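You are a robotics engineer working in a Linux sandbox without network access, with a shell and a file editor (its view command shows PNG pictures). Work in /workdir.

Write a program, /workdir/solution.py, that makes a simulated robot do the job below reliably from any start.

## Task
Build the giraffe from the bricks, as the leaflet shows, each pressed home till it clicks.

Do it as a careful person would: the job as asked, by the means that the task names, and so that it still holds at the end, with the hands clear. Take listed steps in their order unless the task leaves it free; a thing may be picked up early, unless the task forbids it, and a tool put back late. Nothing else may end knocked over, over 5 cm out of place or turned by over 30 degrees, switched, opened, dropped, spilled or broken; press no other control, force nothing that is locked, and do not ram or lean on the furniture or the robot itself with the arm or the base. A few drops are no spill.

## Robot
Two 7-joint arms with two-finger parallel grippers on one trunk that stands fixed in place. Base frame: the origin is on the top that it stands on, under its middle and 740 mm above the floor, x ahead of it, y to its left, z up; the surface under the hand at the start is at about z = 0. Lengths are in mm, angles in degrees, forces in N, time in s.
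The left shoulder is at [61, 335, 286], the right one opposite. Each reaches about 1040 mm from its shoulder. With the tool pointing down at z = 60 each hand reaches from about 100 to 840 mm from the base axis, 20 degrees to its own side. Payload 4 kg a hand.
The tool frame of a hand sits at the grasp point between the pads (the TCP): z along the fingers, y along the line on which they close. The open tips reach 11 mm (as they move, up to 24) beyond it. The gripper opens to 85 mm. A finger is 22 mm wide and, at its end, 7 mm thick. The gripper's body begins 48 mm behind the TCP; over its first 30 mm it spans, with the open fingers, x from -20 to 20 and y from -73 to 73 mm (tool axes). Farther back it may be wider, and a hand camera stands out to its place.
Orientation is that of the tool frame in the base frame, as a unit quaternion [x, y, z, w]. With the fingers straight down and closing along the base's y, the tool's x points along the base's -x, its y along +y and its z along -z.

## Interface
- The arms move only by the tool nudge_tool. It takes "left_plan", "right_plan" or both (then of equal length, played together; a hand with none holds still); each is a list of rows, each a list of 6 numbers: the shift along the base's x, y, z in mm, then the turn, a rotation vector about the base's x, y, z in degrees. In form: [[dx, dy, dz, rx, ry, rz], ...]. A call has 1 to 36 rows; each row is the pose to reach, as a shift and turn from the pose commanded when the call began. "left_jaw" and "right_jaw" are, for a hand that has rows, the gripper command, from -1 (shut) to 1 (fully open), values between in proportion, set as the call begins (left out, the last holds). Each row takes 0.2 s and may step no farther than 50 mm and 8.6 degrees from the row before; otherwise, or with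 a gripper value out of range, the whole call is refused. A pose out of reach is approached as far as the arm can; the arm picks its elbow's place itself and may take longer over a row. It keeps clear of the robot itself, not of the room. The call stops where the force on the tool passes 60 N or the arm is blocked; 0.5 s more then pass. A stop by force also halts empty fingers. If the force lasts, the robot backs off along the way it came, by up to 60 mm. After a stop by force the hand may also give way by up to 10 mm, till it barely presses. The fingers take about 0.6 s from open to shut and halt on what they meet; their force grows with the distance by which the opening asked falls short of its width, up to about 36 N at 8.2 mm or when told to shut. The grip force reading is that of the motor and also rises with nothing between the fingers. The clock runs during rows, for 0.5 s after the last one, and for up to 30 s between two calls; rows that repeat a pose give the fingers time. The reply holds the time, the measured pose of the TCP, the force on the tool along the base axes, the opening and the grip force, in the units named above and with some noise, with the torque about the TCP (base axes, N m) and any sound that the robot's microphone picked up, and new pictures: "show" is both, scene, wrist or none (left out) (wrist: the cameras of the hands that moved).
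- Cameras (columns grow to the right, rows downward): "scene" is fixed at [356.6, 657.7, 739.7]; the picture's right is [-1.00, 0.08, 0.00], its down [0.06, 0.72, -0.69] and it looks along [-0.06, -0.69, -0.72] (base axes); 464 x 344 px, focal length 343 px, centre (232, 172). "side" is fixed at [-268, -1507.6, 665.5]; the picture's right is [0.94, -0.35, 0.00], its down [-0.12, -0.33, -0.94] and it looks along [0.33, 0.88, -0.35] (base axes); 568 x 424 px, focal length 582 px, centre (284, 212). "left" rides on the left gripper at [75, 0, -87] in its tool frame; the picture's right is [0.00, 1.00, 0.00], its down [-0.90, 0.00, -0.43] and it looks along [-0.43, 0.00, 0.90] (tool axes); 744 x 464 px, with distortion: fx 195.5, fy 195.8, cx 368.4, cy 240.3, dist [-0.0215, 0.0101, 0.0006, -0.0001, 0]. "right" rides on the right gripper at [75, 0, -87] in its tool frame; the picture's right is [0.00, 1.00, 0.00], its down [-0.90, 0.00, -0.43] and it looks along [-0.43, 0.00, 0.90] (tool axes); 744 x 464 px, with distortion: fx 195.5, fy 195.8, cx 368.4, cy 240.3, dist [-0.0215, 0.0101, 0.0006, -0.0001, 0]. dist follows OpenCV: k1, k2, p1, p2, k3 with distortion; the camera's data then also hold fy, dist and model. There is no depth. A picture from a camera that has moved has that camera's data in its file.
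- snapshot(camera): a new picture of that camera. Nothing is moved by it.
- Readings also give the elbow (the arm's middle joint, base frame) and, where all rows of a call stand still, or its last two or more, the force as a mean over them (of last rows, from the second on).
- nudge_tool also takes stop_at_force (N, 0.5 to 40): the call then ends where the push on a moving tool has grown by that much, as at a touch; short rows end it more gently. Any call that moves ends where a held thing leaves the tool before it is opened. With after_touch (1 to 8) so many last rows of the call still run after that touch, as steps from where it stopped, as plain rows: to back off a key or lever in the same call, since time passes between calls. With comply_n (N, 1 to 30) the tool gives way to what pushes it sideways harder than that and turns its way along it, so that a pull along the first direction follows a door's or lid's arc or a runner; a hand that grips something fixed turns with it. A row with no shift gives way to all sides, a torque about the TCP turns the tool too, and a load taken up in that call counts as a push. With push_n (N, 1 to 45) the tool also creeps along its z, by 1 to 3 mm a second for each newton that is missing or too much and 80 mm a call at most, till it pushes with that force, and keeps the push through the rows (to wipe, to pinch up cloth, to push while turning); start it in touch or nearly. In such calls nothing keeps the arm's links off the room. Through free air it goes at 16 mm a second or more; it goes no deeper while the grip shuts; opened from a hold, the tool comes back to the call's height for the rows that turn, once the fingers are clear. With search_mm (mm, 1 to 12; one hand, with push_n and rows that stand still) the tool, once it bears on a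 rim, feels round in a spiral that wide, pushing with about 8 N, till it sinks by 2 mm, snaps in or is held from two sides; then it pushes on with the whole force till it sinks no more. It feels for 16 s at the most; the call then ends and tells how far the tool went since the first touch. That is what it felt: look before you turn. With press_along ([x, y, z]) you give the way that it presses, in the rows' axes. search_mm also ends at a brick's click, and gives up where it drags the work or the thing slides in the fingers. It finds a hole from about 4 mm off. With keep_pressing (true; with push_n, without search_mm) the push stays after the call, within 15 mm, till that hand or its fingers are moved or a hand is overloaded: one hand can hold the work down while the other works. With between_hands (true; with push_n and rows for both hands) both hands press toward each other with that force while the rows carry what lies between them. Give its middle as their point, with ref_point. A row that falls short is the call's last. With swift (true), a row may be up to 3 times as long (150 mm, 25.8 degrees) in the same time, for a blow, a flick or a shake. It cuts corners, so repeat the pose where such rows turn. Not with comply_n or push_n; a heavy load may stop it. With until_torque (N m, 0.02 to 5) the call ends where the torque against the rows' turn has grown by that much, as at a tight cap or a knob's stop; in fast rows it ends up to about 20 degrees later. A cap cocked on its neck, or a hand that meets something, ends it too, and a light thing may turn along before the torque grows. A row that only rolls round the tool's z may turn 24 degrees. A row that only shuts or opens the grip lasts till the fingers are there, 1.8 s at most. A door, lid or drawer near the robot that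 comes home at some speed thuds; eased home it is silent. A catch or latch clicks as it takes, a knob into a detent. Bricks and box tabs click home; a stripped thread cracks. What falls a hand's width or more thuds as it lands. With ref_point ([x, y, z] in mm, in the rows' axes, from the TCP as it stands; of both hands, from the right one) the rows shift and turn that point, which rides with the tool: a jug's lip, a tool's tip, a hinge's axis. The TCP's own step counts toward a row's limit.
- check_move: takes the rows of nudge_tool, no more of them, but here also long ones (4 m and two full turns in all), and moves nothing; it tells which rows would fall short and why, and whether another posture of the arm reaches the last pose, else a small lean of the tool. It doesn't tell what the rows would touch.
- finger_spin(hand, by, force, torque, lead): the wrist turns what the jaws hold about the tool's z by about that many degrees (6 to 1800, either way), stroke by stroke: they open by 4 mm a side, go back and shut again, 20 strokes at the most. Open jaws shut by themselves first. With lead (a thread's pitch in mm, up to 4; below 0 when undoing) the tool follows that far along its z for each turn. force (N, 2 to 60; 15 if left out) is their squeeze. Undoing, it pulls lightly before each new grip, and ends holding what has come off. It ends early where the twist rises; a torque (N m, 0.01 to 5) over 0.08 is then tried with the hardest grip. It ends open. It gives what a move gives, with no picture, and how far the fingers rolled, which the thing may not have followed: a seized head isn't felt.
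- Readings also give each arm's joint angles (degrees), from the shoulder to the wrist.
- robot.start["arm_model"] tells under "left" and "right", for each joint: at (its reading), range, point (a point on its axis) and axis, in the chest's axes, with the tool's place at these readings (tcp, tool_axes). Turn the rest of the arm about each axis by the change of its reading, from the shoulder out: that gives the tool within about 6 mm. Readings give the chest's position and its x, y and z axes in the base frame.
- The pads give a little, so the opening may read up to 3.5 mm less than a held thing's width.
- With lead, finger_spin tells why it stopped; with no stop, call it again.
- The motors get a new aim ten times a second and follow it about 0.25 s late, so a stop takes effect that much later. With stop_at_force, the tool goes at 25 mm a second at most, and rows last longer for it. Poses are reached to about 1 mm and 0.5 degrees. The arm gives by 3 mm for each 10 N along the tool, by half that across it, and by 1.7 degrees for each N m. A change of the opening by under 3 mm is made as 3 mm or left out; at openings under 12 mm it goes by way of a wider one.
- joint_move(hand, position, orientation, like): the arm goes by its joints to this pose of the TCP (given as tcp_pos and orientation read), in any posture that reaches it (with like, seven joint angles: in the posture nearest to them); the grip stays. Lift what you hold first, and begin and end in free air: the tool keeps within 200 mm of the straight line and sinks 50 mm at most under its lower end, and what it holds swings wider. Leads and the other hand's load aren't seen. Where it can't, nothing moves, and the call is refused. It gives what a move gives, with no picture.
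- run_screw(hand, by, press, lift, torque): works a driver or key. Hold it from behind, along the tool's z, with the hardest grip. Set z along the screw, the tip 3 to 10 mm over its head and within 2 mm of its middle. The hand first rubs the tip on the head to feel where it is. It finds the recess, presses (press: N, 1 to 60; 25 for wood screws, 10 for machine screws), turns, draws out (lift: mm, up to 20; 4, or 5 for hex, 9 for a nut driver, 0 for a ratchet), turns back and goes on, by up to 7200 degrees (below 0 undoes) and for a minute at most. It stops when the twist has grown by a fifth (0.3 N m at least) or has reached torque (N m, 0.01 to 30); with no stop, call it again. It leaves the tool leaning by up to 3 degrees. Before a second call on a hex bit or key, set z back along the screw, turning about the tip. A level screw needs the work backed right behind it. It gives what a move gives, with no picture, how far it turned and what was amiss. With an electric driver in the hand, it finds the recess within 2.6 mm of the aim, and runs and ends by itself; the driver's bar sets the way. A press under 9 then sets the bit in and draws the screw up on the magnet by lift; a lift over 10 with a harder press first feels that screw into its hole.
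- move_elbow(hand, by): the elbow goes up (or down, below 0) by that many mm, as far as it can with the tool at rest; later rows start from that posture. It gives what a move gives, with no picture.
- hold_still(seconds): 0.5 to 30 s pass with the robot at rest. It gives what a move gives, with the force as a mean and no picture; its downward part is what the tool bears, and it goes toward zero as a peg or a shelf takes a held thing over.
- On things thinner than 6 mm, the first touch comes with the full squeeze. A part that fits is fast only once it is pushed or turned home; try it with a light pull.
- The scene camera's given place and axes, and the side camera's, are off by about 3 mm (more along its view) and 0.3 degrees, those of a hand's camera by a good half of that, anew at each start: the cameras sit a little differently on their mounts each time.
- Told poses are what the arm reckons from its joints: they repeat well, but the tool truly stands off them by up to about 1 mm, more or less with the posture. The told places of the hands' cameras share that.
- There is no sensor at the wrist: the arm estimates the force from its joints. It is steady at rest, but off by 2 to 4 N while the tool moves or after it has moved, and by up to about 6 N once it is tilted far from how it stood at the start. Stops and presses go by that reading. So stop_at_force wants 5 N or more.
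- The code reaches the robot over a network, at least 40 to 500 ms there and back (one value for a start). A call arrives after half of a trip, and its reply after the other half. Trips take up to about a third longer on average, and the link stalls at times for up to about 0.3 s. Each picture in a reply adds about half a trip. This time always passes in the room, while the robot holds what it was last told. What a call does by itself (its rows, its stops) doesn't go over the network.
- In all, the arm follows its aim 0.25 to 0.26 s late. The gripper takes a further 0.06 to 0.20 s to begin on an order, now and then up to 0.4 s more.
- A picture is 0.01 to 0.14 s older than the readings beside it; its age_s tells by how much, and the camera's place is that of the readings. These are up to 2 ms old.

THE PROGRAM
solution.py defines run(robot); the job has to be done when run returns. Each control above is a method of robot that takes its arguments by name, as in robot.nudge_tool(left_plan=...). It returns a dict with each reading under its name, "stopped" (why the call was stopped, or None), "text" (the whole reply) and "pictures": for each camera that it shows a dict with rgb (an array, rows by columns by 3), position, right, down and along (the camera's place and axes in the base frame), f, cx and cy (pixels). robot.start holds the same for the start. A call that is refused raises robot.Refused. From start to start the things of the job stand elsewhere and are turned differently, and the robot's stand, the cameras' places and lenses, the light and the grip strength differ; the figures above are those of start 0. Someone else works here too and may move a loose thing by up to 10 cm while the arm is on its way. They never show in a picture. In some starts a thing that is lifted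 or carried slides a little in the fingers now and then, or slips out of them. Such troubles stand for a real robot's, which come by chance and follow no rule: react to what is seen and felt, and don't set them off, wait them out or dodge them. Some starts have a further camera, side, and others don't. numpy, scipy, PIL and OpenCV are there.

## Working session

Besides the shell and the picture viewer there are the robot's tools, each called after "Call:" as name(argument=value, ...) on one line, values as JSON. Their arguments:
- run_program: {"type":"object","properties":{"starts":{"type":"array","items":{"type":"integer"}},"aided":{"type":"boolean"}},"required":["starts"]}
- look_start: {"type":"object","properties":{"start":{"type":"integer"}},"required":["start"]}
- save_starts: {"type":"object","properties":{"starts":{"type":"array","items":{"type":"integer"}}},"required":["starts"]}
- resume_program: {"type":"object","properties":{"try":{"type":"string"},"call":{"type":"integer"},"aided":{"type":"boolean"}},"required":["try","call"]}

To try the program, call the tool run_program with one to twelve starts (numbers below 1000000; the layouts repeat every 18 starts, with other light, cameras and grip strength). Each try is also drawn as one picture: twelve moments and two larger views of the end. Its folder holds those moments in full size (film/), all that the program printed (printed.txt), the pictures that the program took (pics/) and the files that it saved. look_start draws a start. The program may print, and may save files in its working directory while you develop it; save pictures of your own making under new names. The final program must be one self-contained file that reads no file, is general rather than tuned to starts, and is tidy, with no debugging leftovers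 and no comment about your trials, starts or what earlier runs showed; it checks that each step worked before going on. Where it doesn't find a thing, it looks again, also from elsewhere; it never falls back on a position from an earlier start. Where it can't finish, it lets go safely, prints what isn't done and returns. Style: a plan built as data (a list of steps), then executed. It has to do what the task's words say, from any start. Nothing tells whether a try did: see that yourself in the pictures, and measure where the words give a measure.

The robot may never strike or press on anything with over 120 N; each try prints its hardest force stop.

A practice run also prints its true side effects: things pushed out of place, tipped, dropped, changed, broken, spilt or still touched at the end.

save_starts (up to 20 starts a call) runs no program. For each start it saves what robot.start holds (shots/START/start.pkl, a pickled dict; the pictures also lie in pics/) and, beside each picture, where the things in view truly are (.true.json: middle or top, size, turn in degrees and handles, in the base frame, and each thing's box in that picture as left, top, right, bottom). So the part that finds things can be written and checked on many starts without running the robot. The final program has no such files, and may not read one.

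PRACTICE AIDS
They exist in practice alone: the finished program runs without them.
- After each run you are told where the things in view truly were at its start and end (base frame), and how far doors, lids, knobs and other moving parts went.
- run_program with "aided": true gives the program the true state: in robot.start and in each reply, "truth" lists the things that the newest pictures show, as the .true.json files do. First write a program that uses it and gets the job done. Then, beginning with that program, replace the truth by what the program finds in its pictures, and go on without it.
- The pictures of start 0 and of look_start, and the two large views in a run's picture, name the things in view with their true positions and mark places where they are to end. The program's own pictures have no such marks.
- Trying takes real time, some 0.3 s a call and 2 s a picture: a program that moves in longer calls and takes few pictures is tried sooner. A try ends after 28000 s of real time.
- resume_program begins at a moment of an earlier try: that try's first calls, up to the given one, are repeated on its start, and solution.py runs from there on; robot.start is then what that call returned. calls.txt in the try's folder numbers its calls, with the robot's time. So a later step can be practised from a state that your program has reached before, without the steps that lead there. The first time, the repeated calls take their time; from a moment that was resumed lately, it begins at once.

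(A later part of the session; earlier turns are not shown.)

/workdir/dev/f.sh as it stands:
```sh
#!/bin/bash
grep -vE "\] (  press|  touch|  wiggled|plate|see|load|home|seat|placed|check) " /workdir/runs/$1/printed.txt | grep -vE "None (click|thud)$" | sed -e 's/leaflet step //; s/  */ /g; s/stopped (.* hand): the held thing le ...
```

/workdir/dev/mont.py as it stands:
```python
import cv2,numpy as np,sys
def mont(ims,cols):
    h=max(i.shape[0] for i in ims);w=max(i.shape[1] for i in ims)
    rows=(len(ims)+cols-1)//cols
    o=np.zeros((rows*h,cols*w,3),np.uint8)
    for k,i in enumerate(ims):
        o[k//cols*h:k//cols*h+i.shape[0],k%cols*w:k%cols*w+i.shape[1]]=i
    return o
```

```bash
cd /workdir; cat parts/65_choose.py parts/45_find.py
```

```text
# ---------------------------------------------------------------------------------------------
# Choosing arm, grip and posture
# ---------------------------------------------------------------------------------------------

BACK_OFF = 55.0                     # between a brick and the pose from which the hand looks at it
BODY_ROOM = 6.0                     # the least gap between anything and the arm behind the fingers
TAKING_ROOM, LEAVING_ROOM = 14.0, 10.0      # how much wider than the brick the fingers open


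@dataclass(eq=False)
class Stop:
    """A place of the tool, with the posture in free air from which it goes there straight."""
    arm: Arm
    tool: Pose
    before: Pose
    q: np.ndarray
    cost: float


@dataclass(eq=False)
class Transfer:
    """One brick taken and set elsewhere: on its seat, or for the time being on the table."""
    brick: Brick
    grip: Grip
    take: Stop
    leave: Stop
    settles: Pose = None    # how it will lie on the table; None if it goes on its seat

    @property
    def cost(self):
        arm = self.take.arm
        hides_seat = self.grip.tool.inverse().p[0] > 8      # the brick juts out under the camera
        return (self.take.cost + self.leave.cost + np.abs(self.take.q - self.leave.q).max() / 70
                + np.abs(self.take.q - arm.q).max() / 70 + (arm.pose.p[2] > 700) + 5 * hides_seat)


class Chooser:
    """Weighs the ways to do something, with the table as it is now believed to be."""

    def __init__(self, table, arms):
        self.table, self.arms, self.known = table, arms, {}

    def stop(self, arm, tool, before, opening, but=None):
        """The best way for that arm to come straight from one pose to another, or None."""
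        if (tool.apply(HAND_BALLS[:, :3])[:, 2] - HAND_BALLS[:, 3]).min() < BODY_ROOM:
            return None
        key = (arm.side, *tool.p.round(1), *tool.R.round(2).flat, *before.p.round(), opening)
            other, = (one for one in self.arms if one is not arm)
            obstacles = self.table.obstacles(but) + other.chain.capsules(PARKED)
            balls = np.vstack([HAND_BALLS, finger_balls(opening)])
            poses = [before.towards(tool, share) for share in np.linspace(0, 1, 5)]
            barred = any(itertools.starmap(Pose.near, itertools.product(poses, arm.unreached)))
            self.known[key] = None
            for q in [] if barred else arm.chain.postures(tool)[:4]:
                way = arm.chain.follow(q, poses)
                if way is None:
                    continue
                free = arm.chain.clearance(way, balls, obstacles).min(0)
                body = free[:-len(finger_balls(opening))].min()
                if body > BODY_ROOM and free.min() > 1:
                    cost = arm.chain.strain(q) + arm.chain.strain(way[0]) + max(0, 20 - body) / 7
                    cost += max(0, 3.5 - free.min()) / 2 + 4 * sum(map(tool.near, self.table.visited))
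                    self.known[key] = Stop(arm, tool, before, way[0], cost)
                    break

    def at_table(self, arm, tool, opening, brick):
        """The stop at which to take a loose brick or to set it down."""
        return self.stop(arm, tool, tool.shifted(BACK_OFF * unit(UP - tool.R[:, 2])), opening, brick)

    def at_seat(self, arm, tool, opening, step, brick=None):
        """The stop at which to press a brick home; the way to it leads over all that is built."""
        levels = max([other.level + 1 for other in self.table.built] + [0]) - step.level
        return self.stop(arm, tool, tool.shifted((42 + max(levels, 0) * BRICK_HEIGHT) * UP), opening, brick)

    def direct(self, brick, step, pose=None):
        """The best transfer of an upright brick to its seat, or None. Pose is where it would be."""
        pose, shape = pose or brick.pose, brick.shape
        if turns_needed(shape, pose.R[2]):
            return None
        pose = Pose.flat(*pose.p, pose.yaw)
        for pitches in ((0,), (-8, 8), (-16, 16)):
            found = []
            for arm, pitch, side in itertools.product(self.arms, pitches, (0, 180)):
                grip = grip_on(shape, tool_down(side, pitch), [UP], TIPS_OVER_STUDS, step.hold_at * STUD_PITCH)
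                takes = [self.at_table(arm, pose @ Pose.flat(0, 0, 0, spin) @ grip.tool,
                                       grip.width + TAKING_ROOM, brick) for spin in shape.same_turns]
                for spin in (0, 90)[:1 + (shape is SQUARE)] if any(takes) else ():
                    leave = self.at_seat(arm, self.table.plate @ step.seat @ Pose.flat(0, 0, 0, spin) @ grip.tool,
                                         grip.width + LEAVING_ROOM, step, brick)
                    found += [Transfer(brick, grip, take, leave) for take in takes if take and leave]
            if found:
                return min(found, key=lambda transfer: transfer.cost)
        return None

    def relay(self, brick, step, rng):
        """A transfer to a free spot that brings a brick nearer to being upright and in reach."""
        shape = brick.shape
        spots = self.table.free_spots(shape, brick)[:6]
        ways = [(awkward, *way) for awkward in (False, True) for way in ways_to_turn(shape, brick.pose.R[2])]
        ways.sort(key=lambda way: turns_needed(shape, way[-1]))
        for (awkward, grip, ending, goal), arm in itertools.product(ways, self.arms):
            take = self.at_table(arm, brick.pose @ grip.tool, grip.width + TAKING_ROOM, brick)
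            if take is None or (take.cost > 4) != awkward:
                continue
            for spot, yaw in itertools.product(spots, rng.permutation(8) * 45):
                lying = tool_down(yaw, ending) @ grip.tool.R.T
                tool = self.set_down(shape, lying, spot) @ grip.tool
                leave = self.at_table(arm, tool, grip.width + LEAVING_ROOM, brick)
                if leave and leave.cost < 5:
                    tip = Rotation.align_vectors([UP], [lying @ goal])[0].as_matrix()
                    settles = self.set_down(shape, tip @ lying, spot)
                    if goal[2] < 1 or step is None or self.direct(brick, step, settles):
                        return Transfer(brick, grip, take, leave, settles)
        return None

    def resting_place(self, arm, shape, held, width, rng):
        """Where to put a brick out of the hand: the stop and the pose it will lie in, or None."""
        ways = []
        for goal in steady_ups(shape):
            x, y, z = held.R @ goal
            lean = np.degrees(np.arctan2(-x, -z))
            if abs(y) < 0.3 and -72 < lean < 40:
                ways.append((turns_needed(shape, goal), abs(lean), lean))
        for (_, _, lean), spot in itertools.product(sorted(ways), self.table.free_spots(shape)[:8]):
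            poses = [self.set_down(shape, tool_down(yaw, lean) @ held.R, spot) for yaw in rng.permutation(8) * 45]
            tools = [pose @ held.inverse() for pose in poses]
            rise = max(0, 3 + PAD_HALF_WIDTH * abs(tools[0].R[2, 0]) - tools[0].apply([0, 0, tip_reach(width)])[2])
            stops = [self.at_table(arm, tool.shifted(rise * UP), width + LEAVING_ROOM, None) for tool in tools]
            if any(stops):
                return min(((stop, pose) for stop, pose in zip(stops, poses) if stop),
                           key=lambda way: way[0].cost + np.abs(way[0].q - arm.q).max() / 70)
        return None

    @staticmethod
    def set_down(shape, rot, spot):
        """The pose in which a brick, turned by rot, touches the table with its middle over a spot."""
        hull = hull_of(shape) @ rot.T
        return Pose(spot * [1, 1, 0] - np.r_[hull.mean(0)[:2], hull[:, 2].min()], rot)

    def lookout(self, point, distance, yaws, pitches):
        """A stop from which a hand camera sees the point from that distance, or None."""
        ahead = np.array([75 - 0.17 * distance, 0, distance - 87])
        for pitch in pitches:
            found = []
            for arm, yaw in itertools.product(self.arms, yaws):
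                rot = tool_down(yaw, pitch)
                tool = Pose(point - rot @ ahead, rot)
                stop = self.stop(arm, tool, tool, FULL_OPENING)
                if stop and not hidden(point[None], tool.apply([75, 0, -87]), self.table.covers())[0]:
                    found.append(stop)
            if found:
                return min(found, key=lambda stop: stop.cost / 2 + np.abs(stop.q - stop.arm.q).max() / 60
                           + 2 * (stop.arm.pose.p[2] > 700))
        return None


# ---------------------------------------------------------------------------------------------
# Finding the plate and the loose bricks
# ---------------------------------------------------------------------------------------------

COMPASS = np.array([turn('z', 22.5 * i)[0, :2] for i in range(16)])
BRICK_COLOURS = ('yellow', 'orange', 'brown', 'lime')
GOOD_FIT, CLEAR_FIT = 0.33, 0.5     # agreement of a model's edges with a picture
CLOSE_LOOK = 300.0


@lru_cache
def hull_of(shape):
    """The points that span the shape: its corners and the rims of its outer studs."""
    studs = studs_of(shape)
    outer = studs[np.abs(studs[:, 0]) == np.abs(studs[:, 0]).max()]
    rim = np.c_[STUD_RADIUS * COMPASS[::2], np.full(8, STUD_HEIGHT)]
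    return np.vstack([*corners_of(shape), *(outer[:, None] + rim)])


@lru_cache
def rests_of(shape):
    """The ways in which the shape can lie with its middle over the origin, upright first."""
    tips = [('y', 0), ('y', -90), ('y', 180)]
    tips += [('x', 90)] * (shape is not SQUARE) + [('x', -90), ('y', 138)] * shape.sloped
    rests = []
    for rot in itertools.starmap(turn, tips):
        hull = hull_of(shape) @ rot.T
        low, high = hull.min(0), hull.max(0)
        rests.append(Pose(-(low + high * [1, 1, 0]) * [0.5, 0.5, 1], rot))
    return rests


@dataclass(eq=False)
class Brick:
    colour: str
    shape: Shape
    pose: Pose
    score: float = 0.0          # how well its edges fitted the picture
    seen_from: float = 0.0      # the camera's distance then
    worth: float = 0.0          # how much of that picture it explained

    @property
    def hull(self):
        return self.pose.apply(hull_of(self.shape))

    @property
    def box(self):
        size = self.shape.size + STUD_HEIGHT * UP
        return Box(self.pose @ Pose.flat(0, 0, size[2] / 2), size / 2)

    @property
    def middle(self):
        return self.box.pose.p

    @property
    def upright(self):
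        return self.pose.R[2, 2] > 0.995

    @property
    def model(self):
        return model_of(self.shape).at(self.pose)

    @property
    def rank(self):
        """Of two accounts of one place, the one of the higher rank is believed."""
        return self.score > GOOD_FIT, self.seen_from < CLOSE_LOOK, self.worth

    def overlaps(self, other):
        return min(self.box.distance(other.middle), other.box.distance(self.middle)) < 5

    def is_for(self, step):
        return (self.colour, self.shape) == (step.colour, step.shape)

    def may_be_for(self, step):
        """Shapes are easily mistaken in a brick that has tipped over."""
        return self.is_for(step) or (self.colour == step.colour and not self.upright)


Guess = namedtuple('Guess', 'score shape pose')


def silhouette(view, points):
    """The mask of the pixels that a convex thing covers."""
    mask = np.zeros(view.rgb.shape[:2], np.uint8)
    outline = cv2.convexHull(np.int32(view.project(points).clip(-2000, 2000) * 16))
    return cv2.fillConvexPoly(mask, outline, 1, shift=4) > 0


def blobs(mask):
    """The pixels of each patch in a mask."""
    mask = np.uint8(mask)
    mask = cv2.morphologyEx(mask, cv2.MORPH_CLOSE, np.ones((3, 3), np.uint8))
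    mask = cv2.morphologyEx(mask, cv2.MORPH_OPEN, np.ones((3, 3), np.uint8))
    count, labels, stats, _ = cv2.connectedComponentsWithStats(mask)
    return [np.argwhere(labels == i)[:, ::-1] for i in range(1, count) if stats[i, cv2.CC_STAT_AREA] > 25]


def stencil(pixels, normals, size):
    """The grain that these edges would leave in a picture of that size."""
    doubled = np.c_[normals[:, 0] ** 2 - normals[:, 1] ** 2, 2 * normals[:, 0] * normals[:, 1]]
    spots = np.int32(np.round(pixels)).clip(0, size - 1)
    grain, weight = np.zeros((size[1], size[0], 2), np.float32), np.zeros(size[::-1], np.float32)
    np.add.at(grain, (spots[:, 1], spots[:, 0]), doubled)
    np.add.at(weight, (spots[:, 1], spots[:, 0]), 1)
    grain = cv2.GaussianBlur(grain, (0, 0), 0.9) / (cv2.GaussianBlur(weight, (0, 0), 0.9)[..., None] + 0.25)
    return grain / (np.linalg.norm(grain) + 1e-6)


def match(view, shape, pose, blob):
    """Shift a shape level to where, on or around a patch, it best explains the picture's edges."""
    model = model_of(shape)
    seen = model.only(~hidden(model.points, pose.inverse().apply(view.pose.p), model.solids[:1]))
    pixels, normals = edge_pixels(view, seen, pose)
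    corner = np.floor(pixels.min(0)) - 2
    size = np.int32(pixels.max(0) - corner + 4).clip(None, 300)
    margin = int(size.min() / 6) + 2
    low = np.minimum(blob.min(0), blob.max(0) - size) - margin
    high = np.maximum(blob.max(0), blob.min(0) + size) + margin
    window = np.float32(np.dstack(np.meshgrid(*map(np.arange, low, high))))
    planes = cv2.remap(view.grain, window, None, cv2.INTER_NEAREST), stencil(pixels - corner, normals, size)
    scores = cv2.matchTemplate(*(plane.reshape(len(plane), -1) for plane in planes), cv2.TM_CCORR)
    _, best, _, spot = cv2.minMaxLoc(scores[:, ::2].copy())
    middle = pose.apply(seen.points.mean(0))
    moved = view.meet(view.project(middle) + low + spot - corner, middle[2])[0]
    return Guess(best, shape, pose.shifted(moved - middle))


def evidence(view, model, pose, others):
    """How much of the picture's edges a model explains; edges that coincide count once."""
    pixels, normals = edge_pixels(view, visible(view, model, pose, others), pose)
    apart = ((pixels[:, None] - pixels) ** 2).sum(2)
    weights = 1 / (np.exp(-apart / 4) * (normals @ normals.T) ** 2).sum(1)
    return float(weights @ agreement(view, pixels, normals) / np.sqrt(weights.sum() + 1))


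def colour_of(view, mask):
    """The bricks' colour that prevails in a part of the picture, if any does. Deep shade looks brown."""
    share, name = max((view.colours[name][mask].mean(), name) for name in BRICK_COLOURS if name != 'brown')
    return name if share > 0.2 else 'brown' if view.colours['brown'][mask].mean() > 0.25 else None


def levelled(shape, pose):
    """A fitted pose without a tilt that is too small to be true."""
    up = max((rest.R[2] for rest in rests_of(shape)), key=lambda one: one @ pose.R[2])
    if up @ pose.R[2] < np.cos(np.radians(4.5)):
        return pose
    return pose.turned(Rotation.align_vectors([UP], [pose.R @ up])[0].as_matrix(), shape.height / 2 * UP)


def settled(shape, pose, way, supports):
    """The pose shifted along a downward way to where it rests on something; None if that is far."""
    shifts = np.outer(np.arange(-14, 14, 0.25), way / way[2])
    points = pose.apply(model_of(shape).points) + shifts[:, None]
    free = points[..., 2].min(1) > -0.15
    for box in supports:
        if box.distance(pose.p) < 100:
            free &= Box(box.pose, box.half - [2.5, 2.5, 0]).distance(points).min(1) > -0.15
    return pose.shifted(shifts[free.argmax()]) if free.any() and not free[0] else None


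def flat_guesses(view, blob, shapes, floor):
    """The likeliest ways for one of the shapes to lie flat at a patch; from afar, upright only."""
    place = view.meet(blob.mean(0), floor + 12)[0]
    close = np.linalg.norm(place - view.pose.p) < CLOSE_LOOK
    guesses = []
    for shape in shapes:
        for rest in rests_of(shape)[:None if close else 1]:
            period = 360 // len(shape.same_turns) if rest.R[2, 2] ** 2 > 0.99 else 360
            turns = [match(view, shape, Pose.flat(*place[:2], floor, yaw) @ rest, blob)
                     for yaw in range(0, period, 10 if shape.length == 2 else 6)]
            guesses += [guess for i, guess in enumerate(turns)
                        if guess.score >= max(turns[i - 1].score, turns[(i + 1) % len(turns)].score)]
    return guesses


def leaning_guess(view, blob, guess):
    """A guess tipped and turned, with its lowest point kept at its height, till it matches best."""
    hull = hull_of(guess.shape)
    floor = guess.pose.apply(hull)[:, 2].min()
    axes = np.vstack([np.c_[COMPASS[::2], np.zeros(8)], UP / 2, -UP / 2])
    guess = guess._replace(score=0)
    for angle in (17, 11, 8, 6):
        poses = [guess.pose.turned(tip, hull.mean(0))
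                 for tip in Rotation.from_rotvec(angle * axes, degrees=True).as_matrix()]
        poses = [pose.shifted((floor - pose.apply(hull)[:, 2].min()) * UP) for pose in poses]
        guess, = best_of([guess, *(match(view, guess.shape, pose, blob) for pose in poses)], 1)
    return guess


def longer_guesses(view, brick, shapes, others):
    """The long bricks of which a fitted one may be a part, or from which it may be off by whole studs."""
    spins = (0, 90) if brick.shape.length == 2 else (0,)
    for shape, spin, studs in itertools.product(shapes, spins, range(-2, 3)):
        if shape.length > 2:
            pose = brick.pose @ Pose.flat(0, 0, 0, spin) @ Pose.flat(studs * STUD_PITCH, 0)
            yield Guess(evidence(view, model_of(shape), pose, others), shape, pose)


def best_of(guesses, count):
    return sorted(guesses, key=lambda guess: -guess.score)[:count]


def fit_brick(view, blob, colour, guess, lean, supports, others):
    """The brick that a guess leads to, free to lean by so much; None where it can't be that."""
    shape, model = guess.shape, model_of(guess.shape)
    pose, _ = refine(view, model, guess.pose, (3, 3, 2, lean, lean, 6), others)
    pose = settled(shape, pose, pose.apply(shape.height / 2 * UP) - view.pose.p, supports)
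    if pose is None:
        return None
    pose, score = refine(view, model, pose, (2, 2, 1.5, lean, lean, 4), others)
    strength = evidence(view, model, pose, others)
    pose = settled(shape, levelled(shape, pose), -UP, supports)
    if pose is None:
        return None
    brick = Brick(colour, shape, pose, score, float(np.linalg.norm(pose.p - view.pose.p)))
    mask = silhouette(view, brick.hull)
    covered = mask[blob[:, 1], blob[:, 0]].mean()
    if covered < 0.25 or colour_of(view, mask) not in ((colour, None) if score > CLEAR_FIT else (colour,)):
        return None
    ground = (view.colours['wood'] + view.colours['green'])[mask].mean()
    brick.worth = strength * (1 + covered) * (2 - ground)
    return brick


def identify(view, blob, colour, shapes, supports, neighbours, others):
    """The brick that best explains a patch of colour, or None.

    It may lie on the table or on the supports, and lean on these or on its neighbours.
    """
    floors = {0.0} if not hidden(view.meet(blob.mean(0), 12), view.pose.p, others)[0] else set()
    for box in supports:
        top = box.pose.p[2] + box.half[2]
        if box.distance(view.meet(blob.mean(0), top + 12))[0] < 17:
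            floors.add(round(top, 1))
    guesses = [guess for floor in floors for guess in flat_guesses(view, blob, shapes, floor)]

    def touches(shape, pose, reach):
        points = pose.apply(model_of(shape).points)
        return any(body.distance(points).min() < reach for body in supports + neighbours)

    def fits(candidates, lean):
        return filter(None, (fit_brick(view, blob, colour, guess, lean, supports, others) for guess in candidates))

    found = list(fits(best_of(guesses, 6 + 3 * len(floors)), 0.6))
    leaning = [leaning_guess(view, blob, guess) for guess in best_of(guesses, 7)
               if np.linalg.norm(guess.pose.p - view.pose.p) < CLOSE_LOOK and touches(*guess[1:], 8)]
    found += [replace(brick, worth=brick.worth / 1.06) for brick in fits(leaning, 6)
              if touches(brick.shape, brick.pose, 4)]
    if found:
        best = max(found, key=lambda brick: brick.worth)
        found += fits(best_of(longer_guesses(view, best, shapes, others), 3), 0.6)
    return max(found, key=lambda brick: brick.worth, default=None)
```

```bash
cd /workdir; dev/g.sh 022_start{50,56}; cat dev/g.sh dev/h.sh; cat dev/tail.py
```

```text
== 022_start50 clicks 15 pops 0 lifts 6 looks 11
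2, brown 2x2 brick: no arm can get at the brick
3, lime sloped brick: the plate is not where it was
3, lime sloped brick: the plate is not where it was
3, lime sloped brick: the plate is not where it was
[410 852] transfer 8, orange 2x2 brick left [102.88 419.82 0.05] tool z [-0.11 -0.63 -0.77] to [ 140. -180. 0.] [-0.64 0. -0.77]
The giraffe is built.
== 022_start56 clicks 15 pops 0 lifts 2 looks 5
2, brown 2x2 brick: the seat is not bare
3, yellow 2x2 brick: the seat is not bare
[407 795] lift -1.58
The giraffe is built.
#!/bin/bash
for r in "$@"; do echo "== $r clicks $(grep -o 'click' /workdir/runs/$r/printed.txt | wc -l) pops $(grep -o ' pop' /workdir/runs/$r/printed.txt | wc -l) lifts $(grep -c '] lift' /workdir/runs/$r/printed.txt) looks $(grep -c '] look_at' /workdir/runs/$r/printed.txt)"; /workdir/dev/f.sh $r 150 | grep -vE "look_at|to None|\] lift (-?0|1)\.| edge |cpu|^ *$|pushed 0 0 [-0-9.]+ 0$"; done
#!/bin/bash
awk -F'[][ ]' -v a=$2 -v b=$3 '{if ($0 ~ /^\[/) n=$2+0} n>=a && n<=b' /workdir/runs/$1/printed.txt | grep -vE "\]   (press|touch|wiggled)|\] check" | sed -e 's/leaflet step //; s/  */ /g' | cut -c1-${4:-140}


import pickle,time,traceback
np.set_printoptions(suppress=True,precision=2,linewidth=250)
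TEST_OFFSET=lambda:np.zeros(3)
LOG=[];NOW=[0,0]
def note(*a): print(f'[{NOW[0]} {NOW[1]:.0f}]',*[f'{x:.2f}' if isinstance(x,(float,np.floating)) else x for x in a])
def pack(r):
    r=dict(r);r['pictures']={k:{**p,'rgb':cv2.imencode('.png',np.asarray(p['rgb']))[1]} for k,p in r.get('pictures',{}).items()};return r
def record(control,args,r):
    NOW[0]+=1;NOW[1]=r.get('time',NOW[1])
    LOG.append((NOW[0],control,args,pack(r)))
    if r.get('stopped') or r.get('heard'): note('!!',control,r.get('stopped'),r.get('heard'))
def refused(control,args,why): LOG.append((NOW[0],control,args,{'refused':str(why),'pictures':{}}));note('refused',why,{k:np.round(v,1) for k,v in args.items() if k in('position','like')})
_run=run
def run(robot):
    LOG.append((0,'start',{},pack(robot.start)))
    try: _run(robot)
    except Exception: print(traceback.format_exc())
    finally:
        note('cpu',time.process_time());pickle.dump(LOG,open('out.pkl','wb'));print(' '*3000)
```

```bash
cd /workdir; grep -n -B14 -A14 "no arm can get" runs/022_start50/printed.txt | grep -vE "\]   (press|touch|wiggled)|\] check" | sed -e 's/leaflet step //; s/  */ /g' | cut -c1-150; echo ......; grep -n "plate is not where" runs/022_start50/printed.txt
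```

```text
37-[19 52] load [-0.79 0.38 31.44] 0.65 free [ 0.31 -0.05 -0.44] [ 0.1 -0.04 0.06] 0.66 1.01
38-[19 52] home [ 0.88 -1.53 40.65] [ 0.23 0.11 -0.12] tips [7.99 7.99] 0.02 dz -0.95 0.00
39-[19 52] seat 52 0.67
40-[22 56] plate [184.13 -33.71 0.03] [ -0.09 0.03 166.51] 82.14 0.76 [0.76]
41-[22 56] load [-0.56 0.31 31.18] 0.66 free [ 0.16 -0.05 -0.31] [0.12 0.13 0.05] 0.66 0.99
42-[22 56] home [-0.66 -0.01 11.91] [ 0.23 0.11 -0.16] tips [7.73 7.73] 0.02 dz -0.69 0.03
46-[26 68] !! nudge_tool None click
48-[30 72] plate [184.64 -32.9 0.03] [ -0.1 0.05 166.4 ] 88.75 0.68 [0.68]
49-[30 72] placed [-0.07 0.08 -0.25] 0.61 brown
50-[30 72] look_at [20.79 11.15 11.81] 200 None
51:2, brown 2x2 brick: no arm can get at the brick
52-[30 72] look_at [184.64 -32.9 39.2 ] 210 right
53-[32 78] plate [185.24 -32.87 -0.19] [ -0.91 -0.11 166.39] 97.67 0.57 [0.57]
54-[32 78] see orange 2x2 brick [ 177.91 -154.12 -0. ] 25.28 [-0. 0. 1.] 0.57 296.11
55-[32 78] see yellow 2x4 brick [374.25 -29.13 0.05] 161.79 [0. 0. 1.] 0.70 311.18
56-[34 84] plate [185.68 -31.98 1.58] [ -0.5 -0.2 166.56] 99.99 0.57 [0.57]
58-[34 84] look_at [ 584.74 -640.13 11.69] 200 right
59-[37 92] see brown sloped brick [ 525.54 -656.09 15.88] 172.74 [ 1. -0. 0.] 0.32 207.06
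60-[37 92] see brown sloped brick [ 566.45 -625.23 15.12] -90.47 [-0.67 0. -0.74] 0.29 205.86
61-[37 92] see brown sloped brick [ 603.9 -608.7 15.89] 89.49 [1. 0. 0.] 0.23 210.48
62-[37 92] see brown sloped brick [ 548.14 -630.93 15.85] -95.47 [0. 1. 0.] 0.30 205.93
63-[37 92] look_at [234.55 254.28 11.63] 200 right
64-[40 102] see lime sloped brick [292.75 108.98 -0.02] -145.56 [-0. 0. 1.] 0.65 277.68
65-[40 102] see yellow 2x2 brick [297.88 253.2 0.03] 80.72 [-0. 0. 1.] 0.80 220.02
......
177:leaflet step 3, lime sloped brick: the plate is not where it was
199:leaflet step 3, lime sloped brick: the plate is not where it was
217:leaflet step 3, lime sloped brick: the plate is not where it was
```

```bash
cd /workdir; grep -n -B6 -A6 "seat is not bare" runs/022_start56/printed.txt | grep -vE "\]   (press|touch|wiggled)|\] check" | sed -e 's/leaflet step //; s/  */ /g' | cut -c1-150; cat parts/47_plate.py
```

```text
57-[38 91] see yellow 2x2 brick [211.72 367.47 -0.11] 32.61 [-0. 0. 1.] 0.53 253.65
58-[38 91] see brown 2x2 brick [320.63 396.13 -0. ] 5.79 [-0. -0. 1.] 0.53 187.74
59-[44 103] plate [227.76 -6.96 0.2 ] [ 0.29 0.18 80.66] 80.11 0.53 [0.53]
60-[44 103] load [-0.12 1.05 31.23] 0.60 free [ 0.6 -0.13 -0.69] [ 0.03 -0.53 0.03] 0.61 1.02
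61-[44 103] home [-0.43 -2.16 59.37] [0.33 0.14 0.05] tips [7.79 7.79] 0.07 dz -1.13 0.00
62-[44 103] seat 92 0.18
63:2, brown 2x2 brick: the seat is not bare
64-[47 107] see lime sloped brick [ 341.96 -127.66 -0.08] 56.97 [ 0. -0. 1.] 0.66 217.08
65-[47 107] see orange 2x2 brick [ 403.59 -166.73 -0.03] 81.38 [-0. -0. 1.] 0.76 228.07
66-[47 107] load [-0.46 0.96 31.39] 0.69 free [ 0.32 0.01 -0.39] [ 0.24 -0.28 -0.04] 0.70 1.00
67-[52 114] see brown 2x2 brick [340.87 -19.75 -0.03] -0.10 [-0. 0. 1.] 0.52 187.98
68-[52 114] look_at [227.76 -6.96 39.2 ] 210 left
69-[54 117] plate [228.12 -7.27 -0.8 ] [-0.18 -0.03 80.74] 100.76 0.42 [0.42 0.38 0.37 0.32]
--
132-[124 246] see yellow 2x4 brick [ 296.69 -246.79 0.05] 123.68 [-0. 0. 1.] 0.81 174.85
133-[124 246] see yellow 2x2 brick [ 211.11 -271.51 -0.1 ] 82.53 [ 0. -0. 1.] 0.71 208.32
134-[130 262] plate [227.85 -5.46 0.21] [ 0.39 0.38 80.6 ] 76.86 0.51 [0.51]
135-[130 262] load [-0.18 1.19 30.84] 0.68 free [ 0.2 0.03 -0.18] [ 0.07 -0.23 0.05] 0.68 1.01
136-[130 262] home [-2.14 -0.08 60.76] [-0.01 0.11 -0. ] tips [7.39 7.39] 0.07 dz -0.40 0.00
137-[130 262] seat 86 0.22
138:3, yellow 2x2 brick: the seat is not bare
139-[133 265] load [-0.75 0.93 31.02] 0.72 free [ 0.13 0.08 -0.22] [ 0.21 0.03 -0.02] 0.73 1.00
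140-[138 272] see yellow 2x2 brick [380.66 -19.05 -0.12] 0.00 [ 0. -0. 1.] 0.57 188.93
141-[138 272] look_at [227.85 -5.46 58.4 ] 210 left
142-[140 275] plate [228.1 -5.08 -0.18] [-0.06 0.17 80.72] 97.99 0.43 [0.43 0.36 0.4 0.31]
143-[140 275] see orange 2x2 brick [81.93 58.65 -0.01] 10.27 [ 0. -0. 1.] 0.39 332.36
144-[142 279] plate [229.2 -5.38 0.95] [-0.14 0.2 80.66] 70.67 0.45 [0.45 0.42 0.4 0.38]
def rim_marks(outward, height):
    """Points round the plate, so far outside its rim."""
    x, y = PLATE.size[:2] / 2 + outward
    return np.array([(a, side * y, height) for a in np.linspace(-x, x, 13) for side in (-1, 1)]
                    + [(side * x, b, height) for b in np.linspace(-y, y, 9) for side in (-1, 1)])


def plate_outline(view, guess, others):
    """The plate's rough pose by its green on the wood, and how many points of its rim tell it."""
    contrast = view.colours['green'] - view.colours['wood']
    inner = np.vstack([rim_marks(-4, PLATE_HEIGHT), rim_marks(-20, PLATE_HEIGHT)[::2]])
    outer = rim_marks(7, 3)

    def score(params):
        inside, outside = (sample(contrast, view.project(spread_flat(marks, params))).sum(1)
                           for marks in (inner, outer))
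        return inside - outside

    seeds = [] if guess is None else [(*guess.p[:2], guess.yaw)]
    for blob in sorted(blobs(view.colours['green'] > 0.4), key=len)[-3:]:
        spread = view.meet(blob[::len(blob) // 300 + 1], PLATE_HEIGHT)
        if not hidden(spread.mean(0)[None], view.pose.p, others)[0]:
            (x, y), _, yaw = cv2.minAreaRect(np.float32(spread[:, :2]))
            seeds += [(x, y, yaw), (x, y, yaw + 90)]
    stages = [((8, 8, 3), (5, 5, 3)), ((2, 2, 1), (3, 3, 3))]
    found = [search(score, np.array(seed), stages) for seed in seeds]
    if not found:
        return None, 0.0
    (x, y, yaw), best = max(found, key=lambda one: one[1])
    if guess is not None:
        yaw += 180 * round((guess.yaw - yaw) / 180)
    return Pose.flat(x, y, 0, yaw), best


def fit_plate(view, build, guess, others):
    """The exact pose of the plate with what stands on it, or None where it isn't seen well."""
    def fit(start, favour=0.0):
        pose, _ = slide(view, build, start, others, (1, 1, 1.5), (5, 5, 3))
        pose, _ = refine(view, build, pose, (5, 5, 3, 0.4, 0.4, 2), others)
        pose, score = refine(view, build, pose, (2, 2, 2, 0.3, 0.3, 1), others, reaches=(1.2, 1.0, 1.0))
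        return score + favour, pose

    rough, support = plate_outline(view, guess, others)
    if support < 45:    # with so little of the rim in sight, the studs can only confirm the guess
        score, pose = fit(guess) if guess is not None and support > 15 else (0, None)
        note('plate hidden', support, score, pose and pose.p)  #DEV
        return pose if score > 0.42 and gap(guess.p, pose.p) < 6 else None
    enough = 0.45 - support / 700
    fits = [fit(guess, 0.03)] if guess is not None and gap(guess.p, rough.p) < 50 else []
    for twist in (0, -1.5, 1.5):
        if not any(score > enough + 0.15 and gap(pose.p, rough.p) < 7 for score, pose in fits):
            fits.append(fit(rough @ Pose.flat(0, 0, 0, twist)))
    _, best = max(fits, key=lambda one: one[0])
    if guess is None or gap(guess.p, best.p) > 5:
        fits += [fit(best)] + [fit(best @ Pose.flat(*STUD_PITCH * way), -0.03) for way in COMPASS[::4]]
    score, best = max(fits, key=lambda one: one[0])
    note('plate', best.p, rotvec(best.R), support, score, np.array([s for s, _ in fits]))  #DEV
    unmoved = guess is not None and gap(guess.p, best.p) < 3 and gap(rough.p, best.p) < 6
    return best if score > enough - 0.1 * unmoved else None
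```

```bash
cd /workdir; sed -n '1,36p' runs/022_start50/printed.txt | sed -e 's/leaflet step //; s/  */ /g' | cut -c1-150; echo ...; sed -n '165,245p' runs/022_start50/printed.txt | grep -vE "\] check" | sed -e 's/leaflet step //; s/  */ /g' | cut -c1-150
```

```text
[0 0] edge 338 148.10
[0 0] plate [183.41 -27.27 -1.57] [ 0.38 -0.75 166.11] 63.00 0.54 [0.54 0.54 0.47 0.33 0.42 0.35]
[0 0] see brown sloped brick [234.55 254.28 -0.12] -174.97 [-0. -0. 1.] 0.56 447.98
[0 0] see brown sloped brick [393.96 360.57 -0.08] -168.71 [-0. -0. 1.] 0.57 426.84
[0 0] see lime sloped brick [292.3 115.2 -0. ] -145.86 [-0. 0. 1.] 0.57 474.96
[0 0] see lime 2x2 brick [471.84 282.27 0.03] 28.23 [-0. 0. 1.] 0.41 438.05
[0 0] see yellow 2x2 brick [297.37 258.15 -0.1 ] 80.25 [ 0. -0. 1.] 0.51 433.20
[0 0] see yellow 2x2 brick [312.21 491.69 -0.1 ] 87.01 [-0. 0. 1.] 0.49 461.37
[0 0] see yellow 2x6 brick [365.6 87.36 0.06] 115.92 [-0. 0. 1.] 0.47 481.84
[0 0] see yellow 2x4 brick [372.87 -22.41 -0.08] 161.50 [-0. 0. 1.] 0.44 inf
[0 0] see yellow 2x2 brick [443.39 446.89 -0. ] 31.16 [-0. 0. 1.] 0.46 449.80
[0 0] see orange 2x2 brick [193.29 179.35 -0.04] 75.03 [-0. 0. 1.] 0.57 inf
[0 0] plate [187.3 -30.13 -1.82] [ 0.23 -0.63 166.43] 80.24 0.42 [0.41 0.42 0.37 0.4 ]
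[0 0] see brown 2x2 brick [ 312.76 -165.2 0.05] 67.11 [0. 0. 1.] 0.48 405.36
[0 0] see lime sloped brick [296.11 113.03 -0.02] -146.54 [-0. -0. 1.] 0.63 416.50
[0 0] see yellow 2x6 brick [370.05 85.81 -0.03] 116.56 [ 0. -0. 1.] 0.46 413.34
[0 0] see yellow 2x4 brick [377.18 -25.63 -0.03] 161.59 [-0. 0. 1.] 0.49 394.56
[0 0] see yellow 2x2 brick [ 389.75 -116.92 -0.14] 73.74 [-0. -0. 1.] 0.50 403.85
[0 0] see orange 2x2 brick [ 180.13 -150.19 -0.03] 25.35 [-0. -0. 1.] 0.59 418.02
[0 0] see orange 2x2 brick [196.44 177.78 -0.03] 75.66 [-0. -0. 1.] 0.59 456.36
[0 0] look_at [100. 140. 12.] 300 right
[4 17] plate [186.7 -28.4 -0.04] [ 0.67 -0.43 166.42] 105.01 0.54 [0.54]
[4 17] see brown 2x2 brick [20.79 11.15 0.06] 19.54 [-0. 0. 1.] 0.61 inf
[4 17] see yellow 2x2 brick [300.46 257.09 0.05] 80.88 [-0. 0. 1.] 0.36 422.22
[4 17] see orange 2x2 brick [197.06 178.72 0. ] 76.02 [ 0. -0. 1.] 0.49 349.61
[4 17] look_at [ 300. -460. 12.] 300 right
[7 25] plate [182.25 -34.13 -4.18] [ 0.21 -0.13 166.58] 100.17 0.47 [0.47 0.44 0.35 0.32 0.36 0.29]
[7 25] see brown sloped brick [ 460.79 -713.38 0.07] 0.02 [-0. -0. 1.] 0.12 425.20
[7 25] look_at [ 620. -340. 12.] 300 right
[9 30] see brown sloped brick [ 584.74 -640.13 -0.06] -179.53 [-0. 0. 1.] 0.25 443.90
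[9 30] see brown 2x2 brick [ 585.08 -614.92 0.06] -0.78 [0. 0. 1.] 0.23 427.01
[9 30] transfer 2, brown 2x2 brick right [ 312.76 -165.2 0.05] tool z [-0. -0. -1.] to None [-0. -0. -1.]
[13 40] plate [183.45 -33.37 -0.82] [ 0.03 -0.02 166.43] 94.45 0.80 [0.8]
[13 40] see brown 2x2 brick [ 309.2 -168.72 -0.09] 65.99 [-0. 0. 1.] 0.65 192.09
[13 40] see yellow 2x2 brick [ 386.46 -119.71 -0.08] 74.41 [0. 0. 1.] 0.85 182.22
[19 52] plate [184.3 -33.87 0.42] [ -0.14 0.05 166.47] 80.40 0.69 [0.69]
...
[152 339] placed [-0.1 -0.1 -0.46] 0.76 yellow
[152 339] transfer 3, lime sloped brick left [292.75 108.98 -0.02] tool z [ 0. 0. -1.] to None [ 0. -0. -1.]
[155 345] see yellow 2x4 brick [374.21 -26.88 -0.1 ] 161.44 [ 0. -0. 1.] 0.76 244.60
[155 345] see lime sloped brick [293.19 112.96 -0.09] -145.73 [-0. -0. 1.] 0.78 191.51
[155 345] see orange 2x2 brick [193.32 178.48 -0.09] 75.16 [0. 0. 1.] 0.79 211.21
[155 345] see yellow 2x6 brick [366.51 84.58 -0.04] 116.17 [ 0. -0. 1.] 0.66 inf
[155 345] see yellow 2x6 brick [366.5 84.58 -0.04] 116.19 [-0. 0. 1.] 0.66 inf
[161 361] plate [183.82 -29.9 -0.36] [ 0.03 -0.48 165.75] 49.59 0.54 [0.54]
[161 361] load [-0.43 -0.17 30.52] 0.65 free [ 0.32 0.04 -0.78] [ 0.22 0.95 -0.24] 0.68 1.04
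[161 361] home [-0.7 0.94 60.71] [-0.01 0.11 -0.23] tips [7.07 7.07] 0.03 dz -0.83 0.00
[161 361] seat 96 0.63
[164 365] plate hidden 24.48 0.29 [183.61 -30.22 0.61]
3, lime sloped brick: the plate is not where it was
[168 372] plate [184.31 -29.49 0.81] [ 0.06 -0.16 165.7 ] 46.96 0.85 [0.85]
[168 372] see orange 2x2 brick [ 177.08 -148.61 -0.04] 25.52 [0. 0. 1.] 0.84 192.27
[168 372] load [ 0.27 0.17 30.93] 0.73 free [ 0.36 0.08 -0.38] [ 0.18 -0.42 -0.25] 0.74 1.01
[173 380] plate [184.32 -29.82 0.41] [ 0.07 -0.18 165.71] 47.00 0.84 [0.84]
[173 380] see lime sloped brick [ 294.65 -219.92 -0.14] 179.90 [-0. -0. 1.] 0.77 189.77
[173 380] look_at [184.32 -29.82 58.4 ] 210 left
[175 384] plate [184.06 -29.48 -0.64] [ -0.09 -0.42 165.65] 98.11 0.58 [0.58]
[177 390] plate [183.85 -29.59 -0.87] [ -0.02 -0.09 165.66] 86.38 0.59 [0.59]
[177 390] transfer 3, lime sloped brick left [ 294.65 -219.92 -0.14] tool z [ 0. -0. -1.] to None [ 0. -0. -1.]
[180 397] plate [184.43 -29.73 0.73] [ 0.07 -0.17 165.7 ] 47.27 0.85 [0.85]
[180 397] see lime sloped brick [ 294.8 -219.86 0.1 ] 179.89 [0. 0. 1.] 0.78 189.12
[186 409] plate [184.19 -30.03 -1.18] [ 0.11 -0.22 165.63] 49.09 0.54 [0.54]
[186 409] load [-0.71 -0.19 30.75] 0.63 free [ 0.63 0.07 -0.8 ] [ 0.06 -0.07 -0.01] 0.64 1.01
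[186 409] home [-0.26 -0.86 60.54] [ 0.01 -0.11 0.12] tips [7.31 7.31] 0.05 dz -0.95 0.00
[186 409] seat 96 0.60
[189 412] plate hidden 25.93 0.32 [183.87 -30.28 0.44]
3, lime sloped brick: the plate is not where it was
[193 420] load [-0.63 0.17 30.17] 0.71 free [ 0.09 -0.15 -0.23] [-0.09 0.33 0.09] 0.72 1.00
[198 427] see lime sloped brick [ 295.31 -223.46 -0.14] -135.37 [-0. -0. 1.] 0.78 190.37
[198 427] look_at [184.19 -30.03 58.4 ] 210 left
[200 431] plate [183.61 -30.21 0.11] [ -0.07 -0.33 165.67] 99.50 0.57 [0.57]
[202 435] plate [183.68 -29.94 -0.51] [ 0.25 0.08 165.68] 81.24 0.61 [0.61]
[202 435] transfer 3, lime sloped brick left [ 295.31 -223.46 -0.14] tool z [ 0. 0. -1.] to None [ 0. -0. -1.]
[205 440] see lime sloped brick [ 295.31 -223.36 -0.04] -135.40 [-0. 0. 1.] 0.77 189.84
[211 452] plate [184.31 -29.84 0.03] [ 0.04 -0.37 165.66] 49.22 0.55 [0.55]
[211 452] load [-0.69 0.03 30.49] 0.62 free [ 0.55 -0.07 -0.64] [ 0.15 -0.32 -0.1 ] 0.64 1.02
[211 452] home [-0.28 -0.12 60.34] [-0.34 -0.04 -0.03] tips [7.05 7.05] 0.04 dz -0.75 0.00
[211 452] seat 96 0.64
[214 456] plate hidden 26.47 0.31 [183.89 -30.1 0.23]
3, lime sloped brick: the plate is not where it was
[218 463] load [-0.48 -0.55 30.76] 0.72 free [ 0.14 0.12 -0.48] [ 0.19 0.8 -0.25] 0.72 0.97
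[223 470] see lime sloped brick [ 295.83 -216.21 -0.12] 134.45 [ 0. -0. 1.] 0.78 190.07
[223 470] look_at [184.31 -29.84 58.4 ] 210 left
[225 474] plate [184.14 -29.31 0.35] [ -0.07 -0.51 165.71] 97.38 0.57 [0.57]
[227 481] plate [184.03 -29.18 -1. ] [ 0.04 -0.18 165.67] 86.11 0.58 [0.58]
[227 481] transfer 3, lime sloped brick left [ 295.83 -216.21 -0.12] tool z [-0. 0. -1.] to None [-0. 0. -1.]
[230 488] see lime sloped brick [ 295.51 -216.59 -0.07] 134.61 [-0. 0. 1.] 0.74 190.06
[236 498] plate [184.35 -30.97 -0.33] [ 0.15 -0.03 165.66] 81.24 0.71 [0.71]
[236 498] load [-0.68 0.8 30.77] 0.71 free [ 0.41 0.06 -0.1 ] [ 0.2 -0.94 0.17] 0.73 1.03
[236 498] home [ 1.72 -1.07 60.51] [ 0.1 0.13 -0.25] tips [7.32 7.32] -0.04 dz -0.50 0.00
[236 498] seat 96 0.57
[239 502] plate [184.7 -30.89 0.14] [ 0.3 0.04 165.63] 62.55 0.76 [0.76 0.53]
[239 502] load [-0.4 0.45 30.51] 0.72 free [ 0.05 -0.05 0.4 ] [ 0.04 -0.78 -0.1 ] 0.71 1.02
[239 502] home [ 0.12 -0.35 11.61] [-0.01 0.11 -0.22] tips [7.07 7.07] -0.02 dz -0.24 0.14
[240 507] touch [ 0.01 -0.33 3.51] [1.7 0.5 5.2]
[241 511] wiggled [ 0.01 -0.33 3.51] [1.6 1.3 5.5]
[242 513] press -3.00 3.41 [ 0.53 1.9 14.34] -1
[243 515] press -5.56 3.31 [ 0.51 3.55 21.68] -1
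[246 518] plate [184.58 -30.83 0.13] [ 0.29 0.01 165.65] 62.06 0.76 [0.76 0.52]
[246 518] lift 0.13
[246 518] load [-0.58 0.53 30.48] 0.68 free [0.39 0.09 0. ] [ 0.13 -1.1 0.23] 0.73 1.05
[246 518] home [-0.07 -0.06 10.77] [ 0.1 0.13 -0.24] tips [7.04 7.04] -0.03 dz -0.21 0.13
[247 522] touch [ 0.23 -0.39 3.27] [ 1.5 -0.3 3.8]
```

```bash
cd /workdir/dev; OMP_NUM_THREADS=1 python pics.py 022_start50 4 161 164 239; cat pics.py
```

```text
"""python pics.py 017_start111 432 434:x0,y0,x1,y1 ... -> view/a.png"""
import sys,pickle,cv2,numpy as np
from mont import mont
L={n:r for n,c,a,r in pickle.load(open(f'/workdir/runs/{sys.argv[1]}/out.pkl','rb')) if r.get('pictures')}
ims=[]
for a in sys.argv[2:]:
    n,_,box=a.partition(':');n=int(n)
    for k,p in L[n]['pictures'].items():
        im=cv2.imdecode(p['rgb'],1)[...,::-1]
        x0,y0,x1,y1=map(int,(box or '202,90,542,400').split(','))
        im=cv2.resize(im[y0:y1,x0:x1],None,fx=500/(x1-x0),fy=500/(x1-x0),interpolation=cv2.INTER_CUBIC);cv2.putText(im,f'{n} {k}',(4,16),0,0.6,(255,255,255),2);ims.append(im)
cv2.imwrite('/workdir/view/a.png',mont(ims,3))
```

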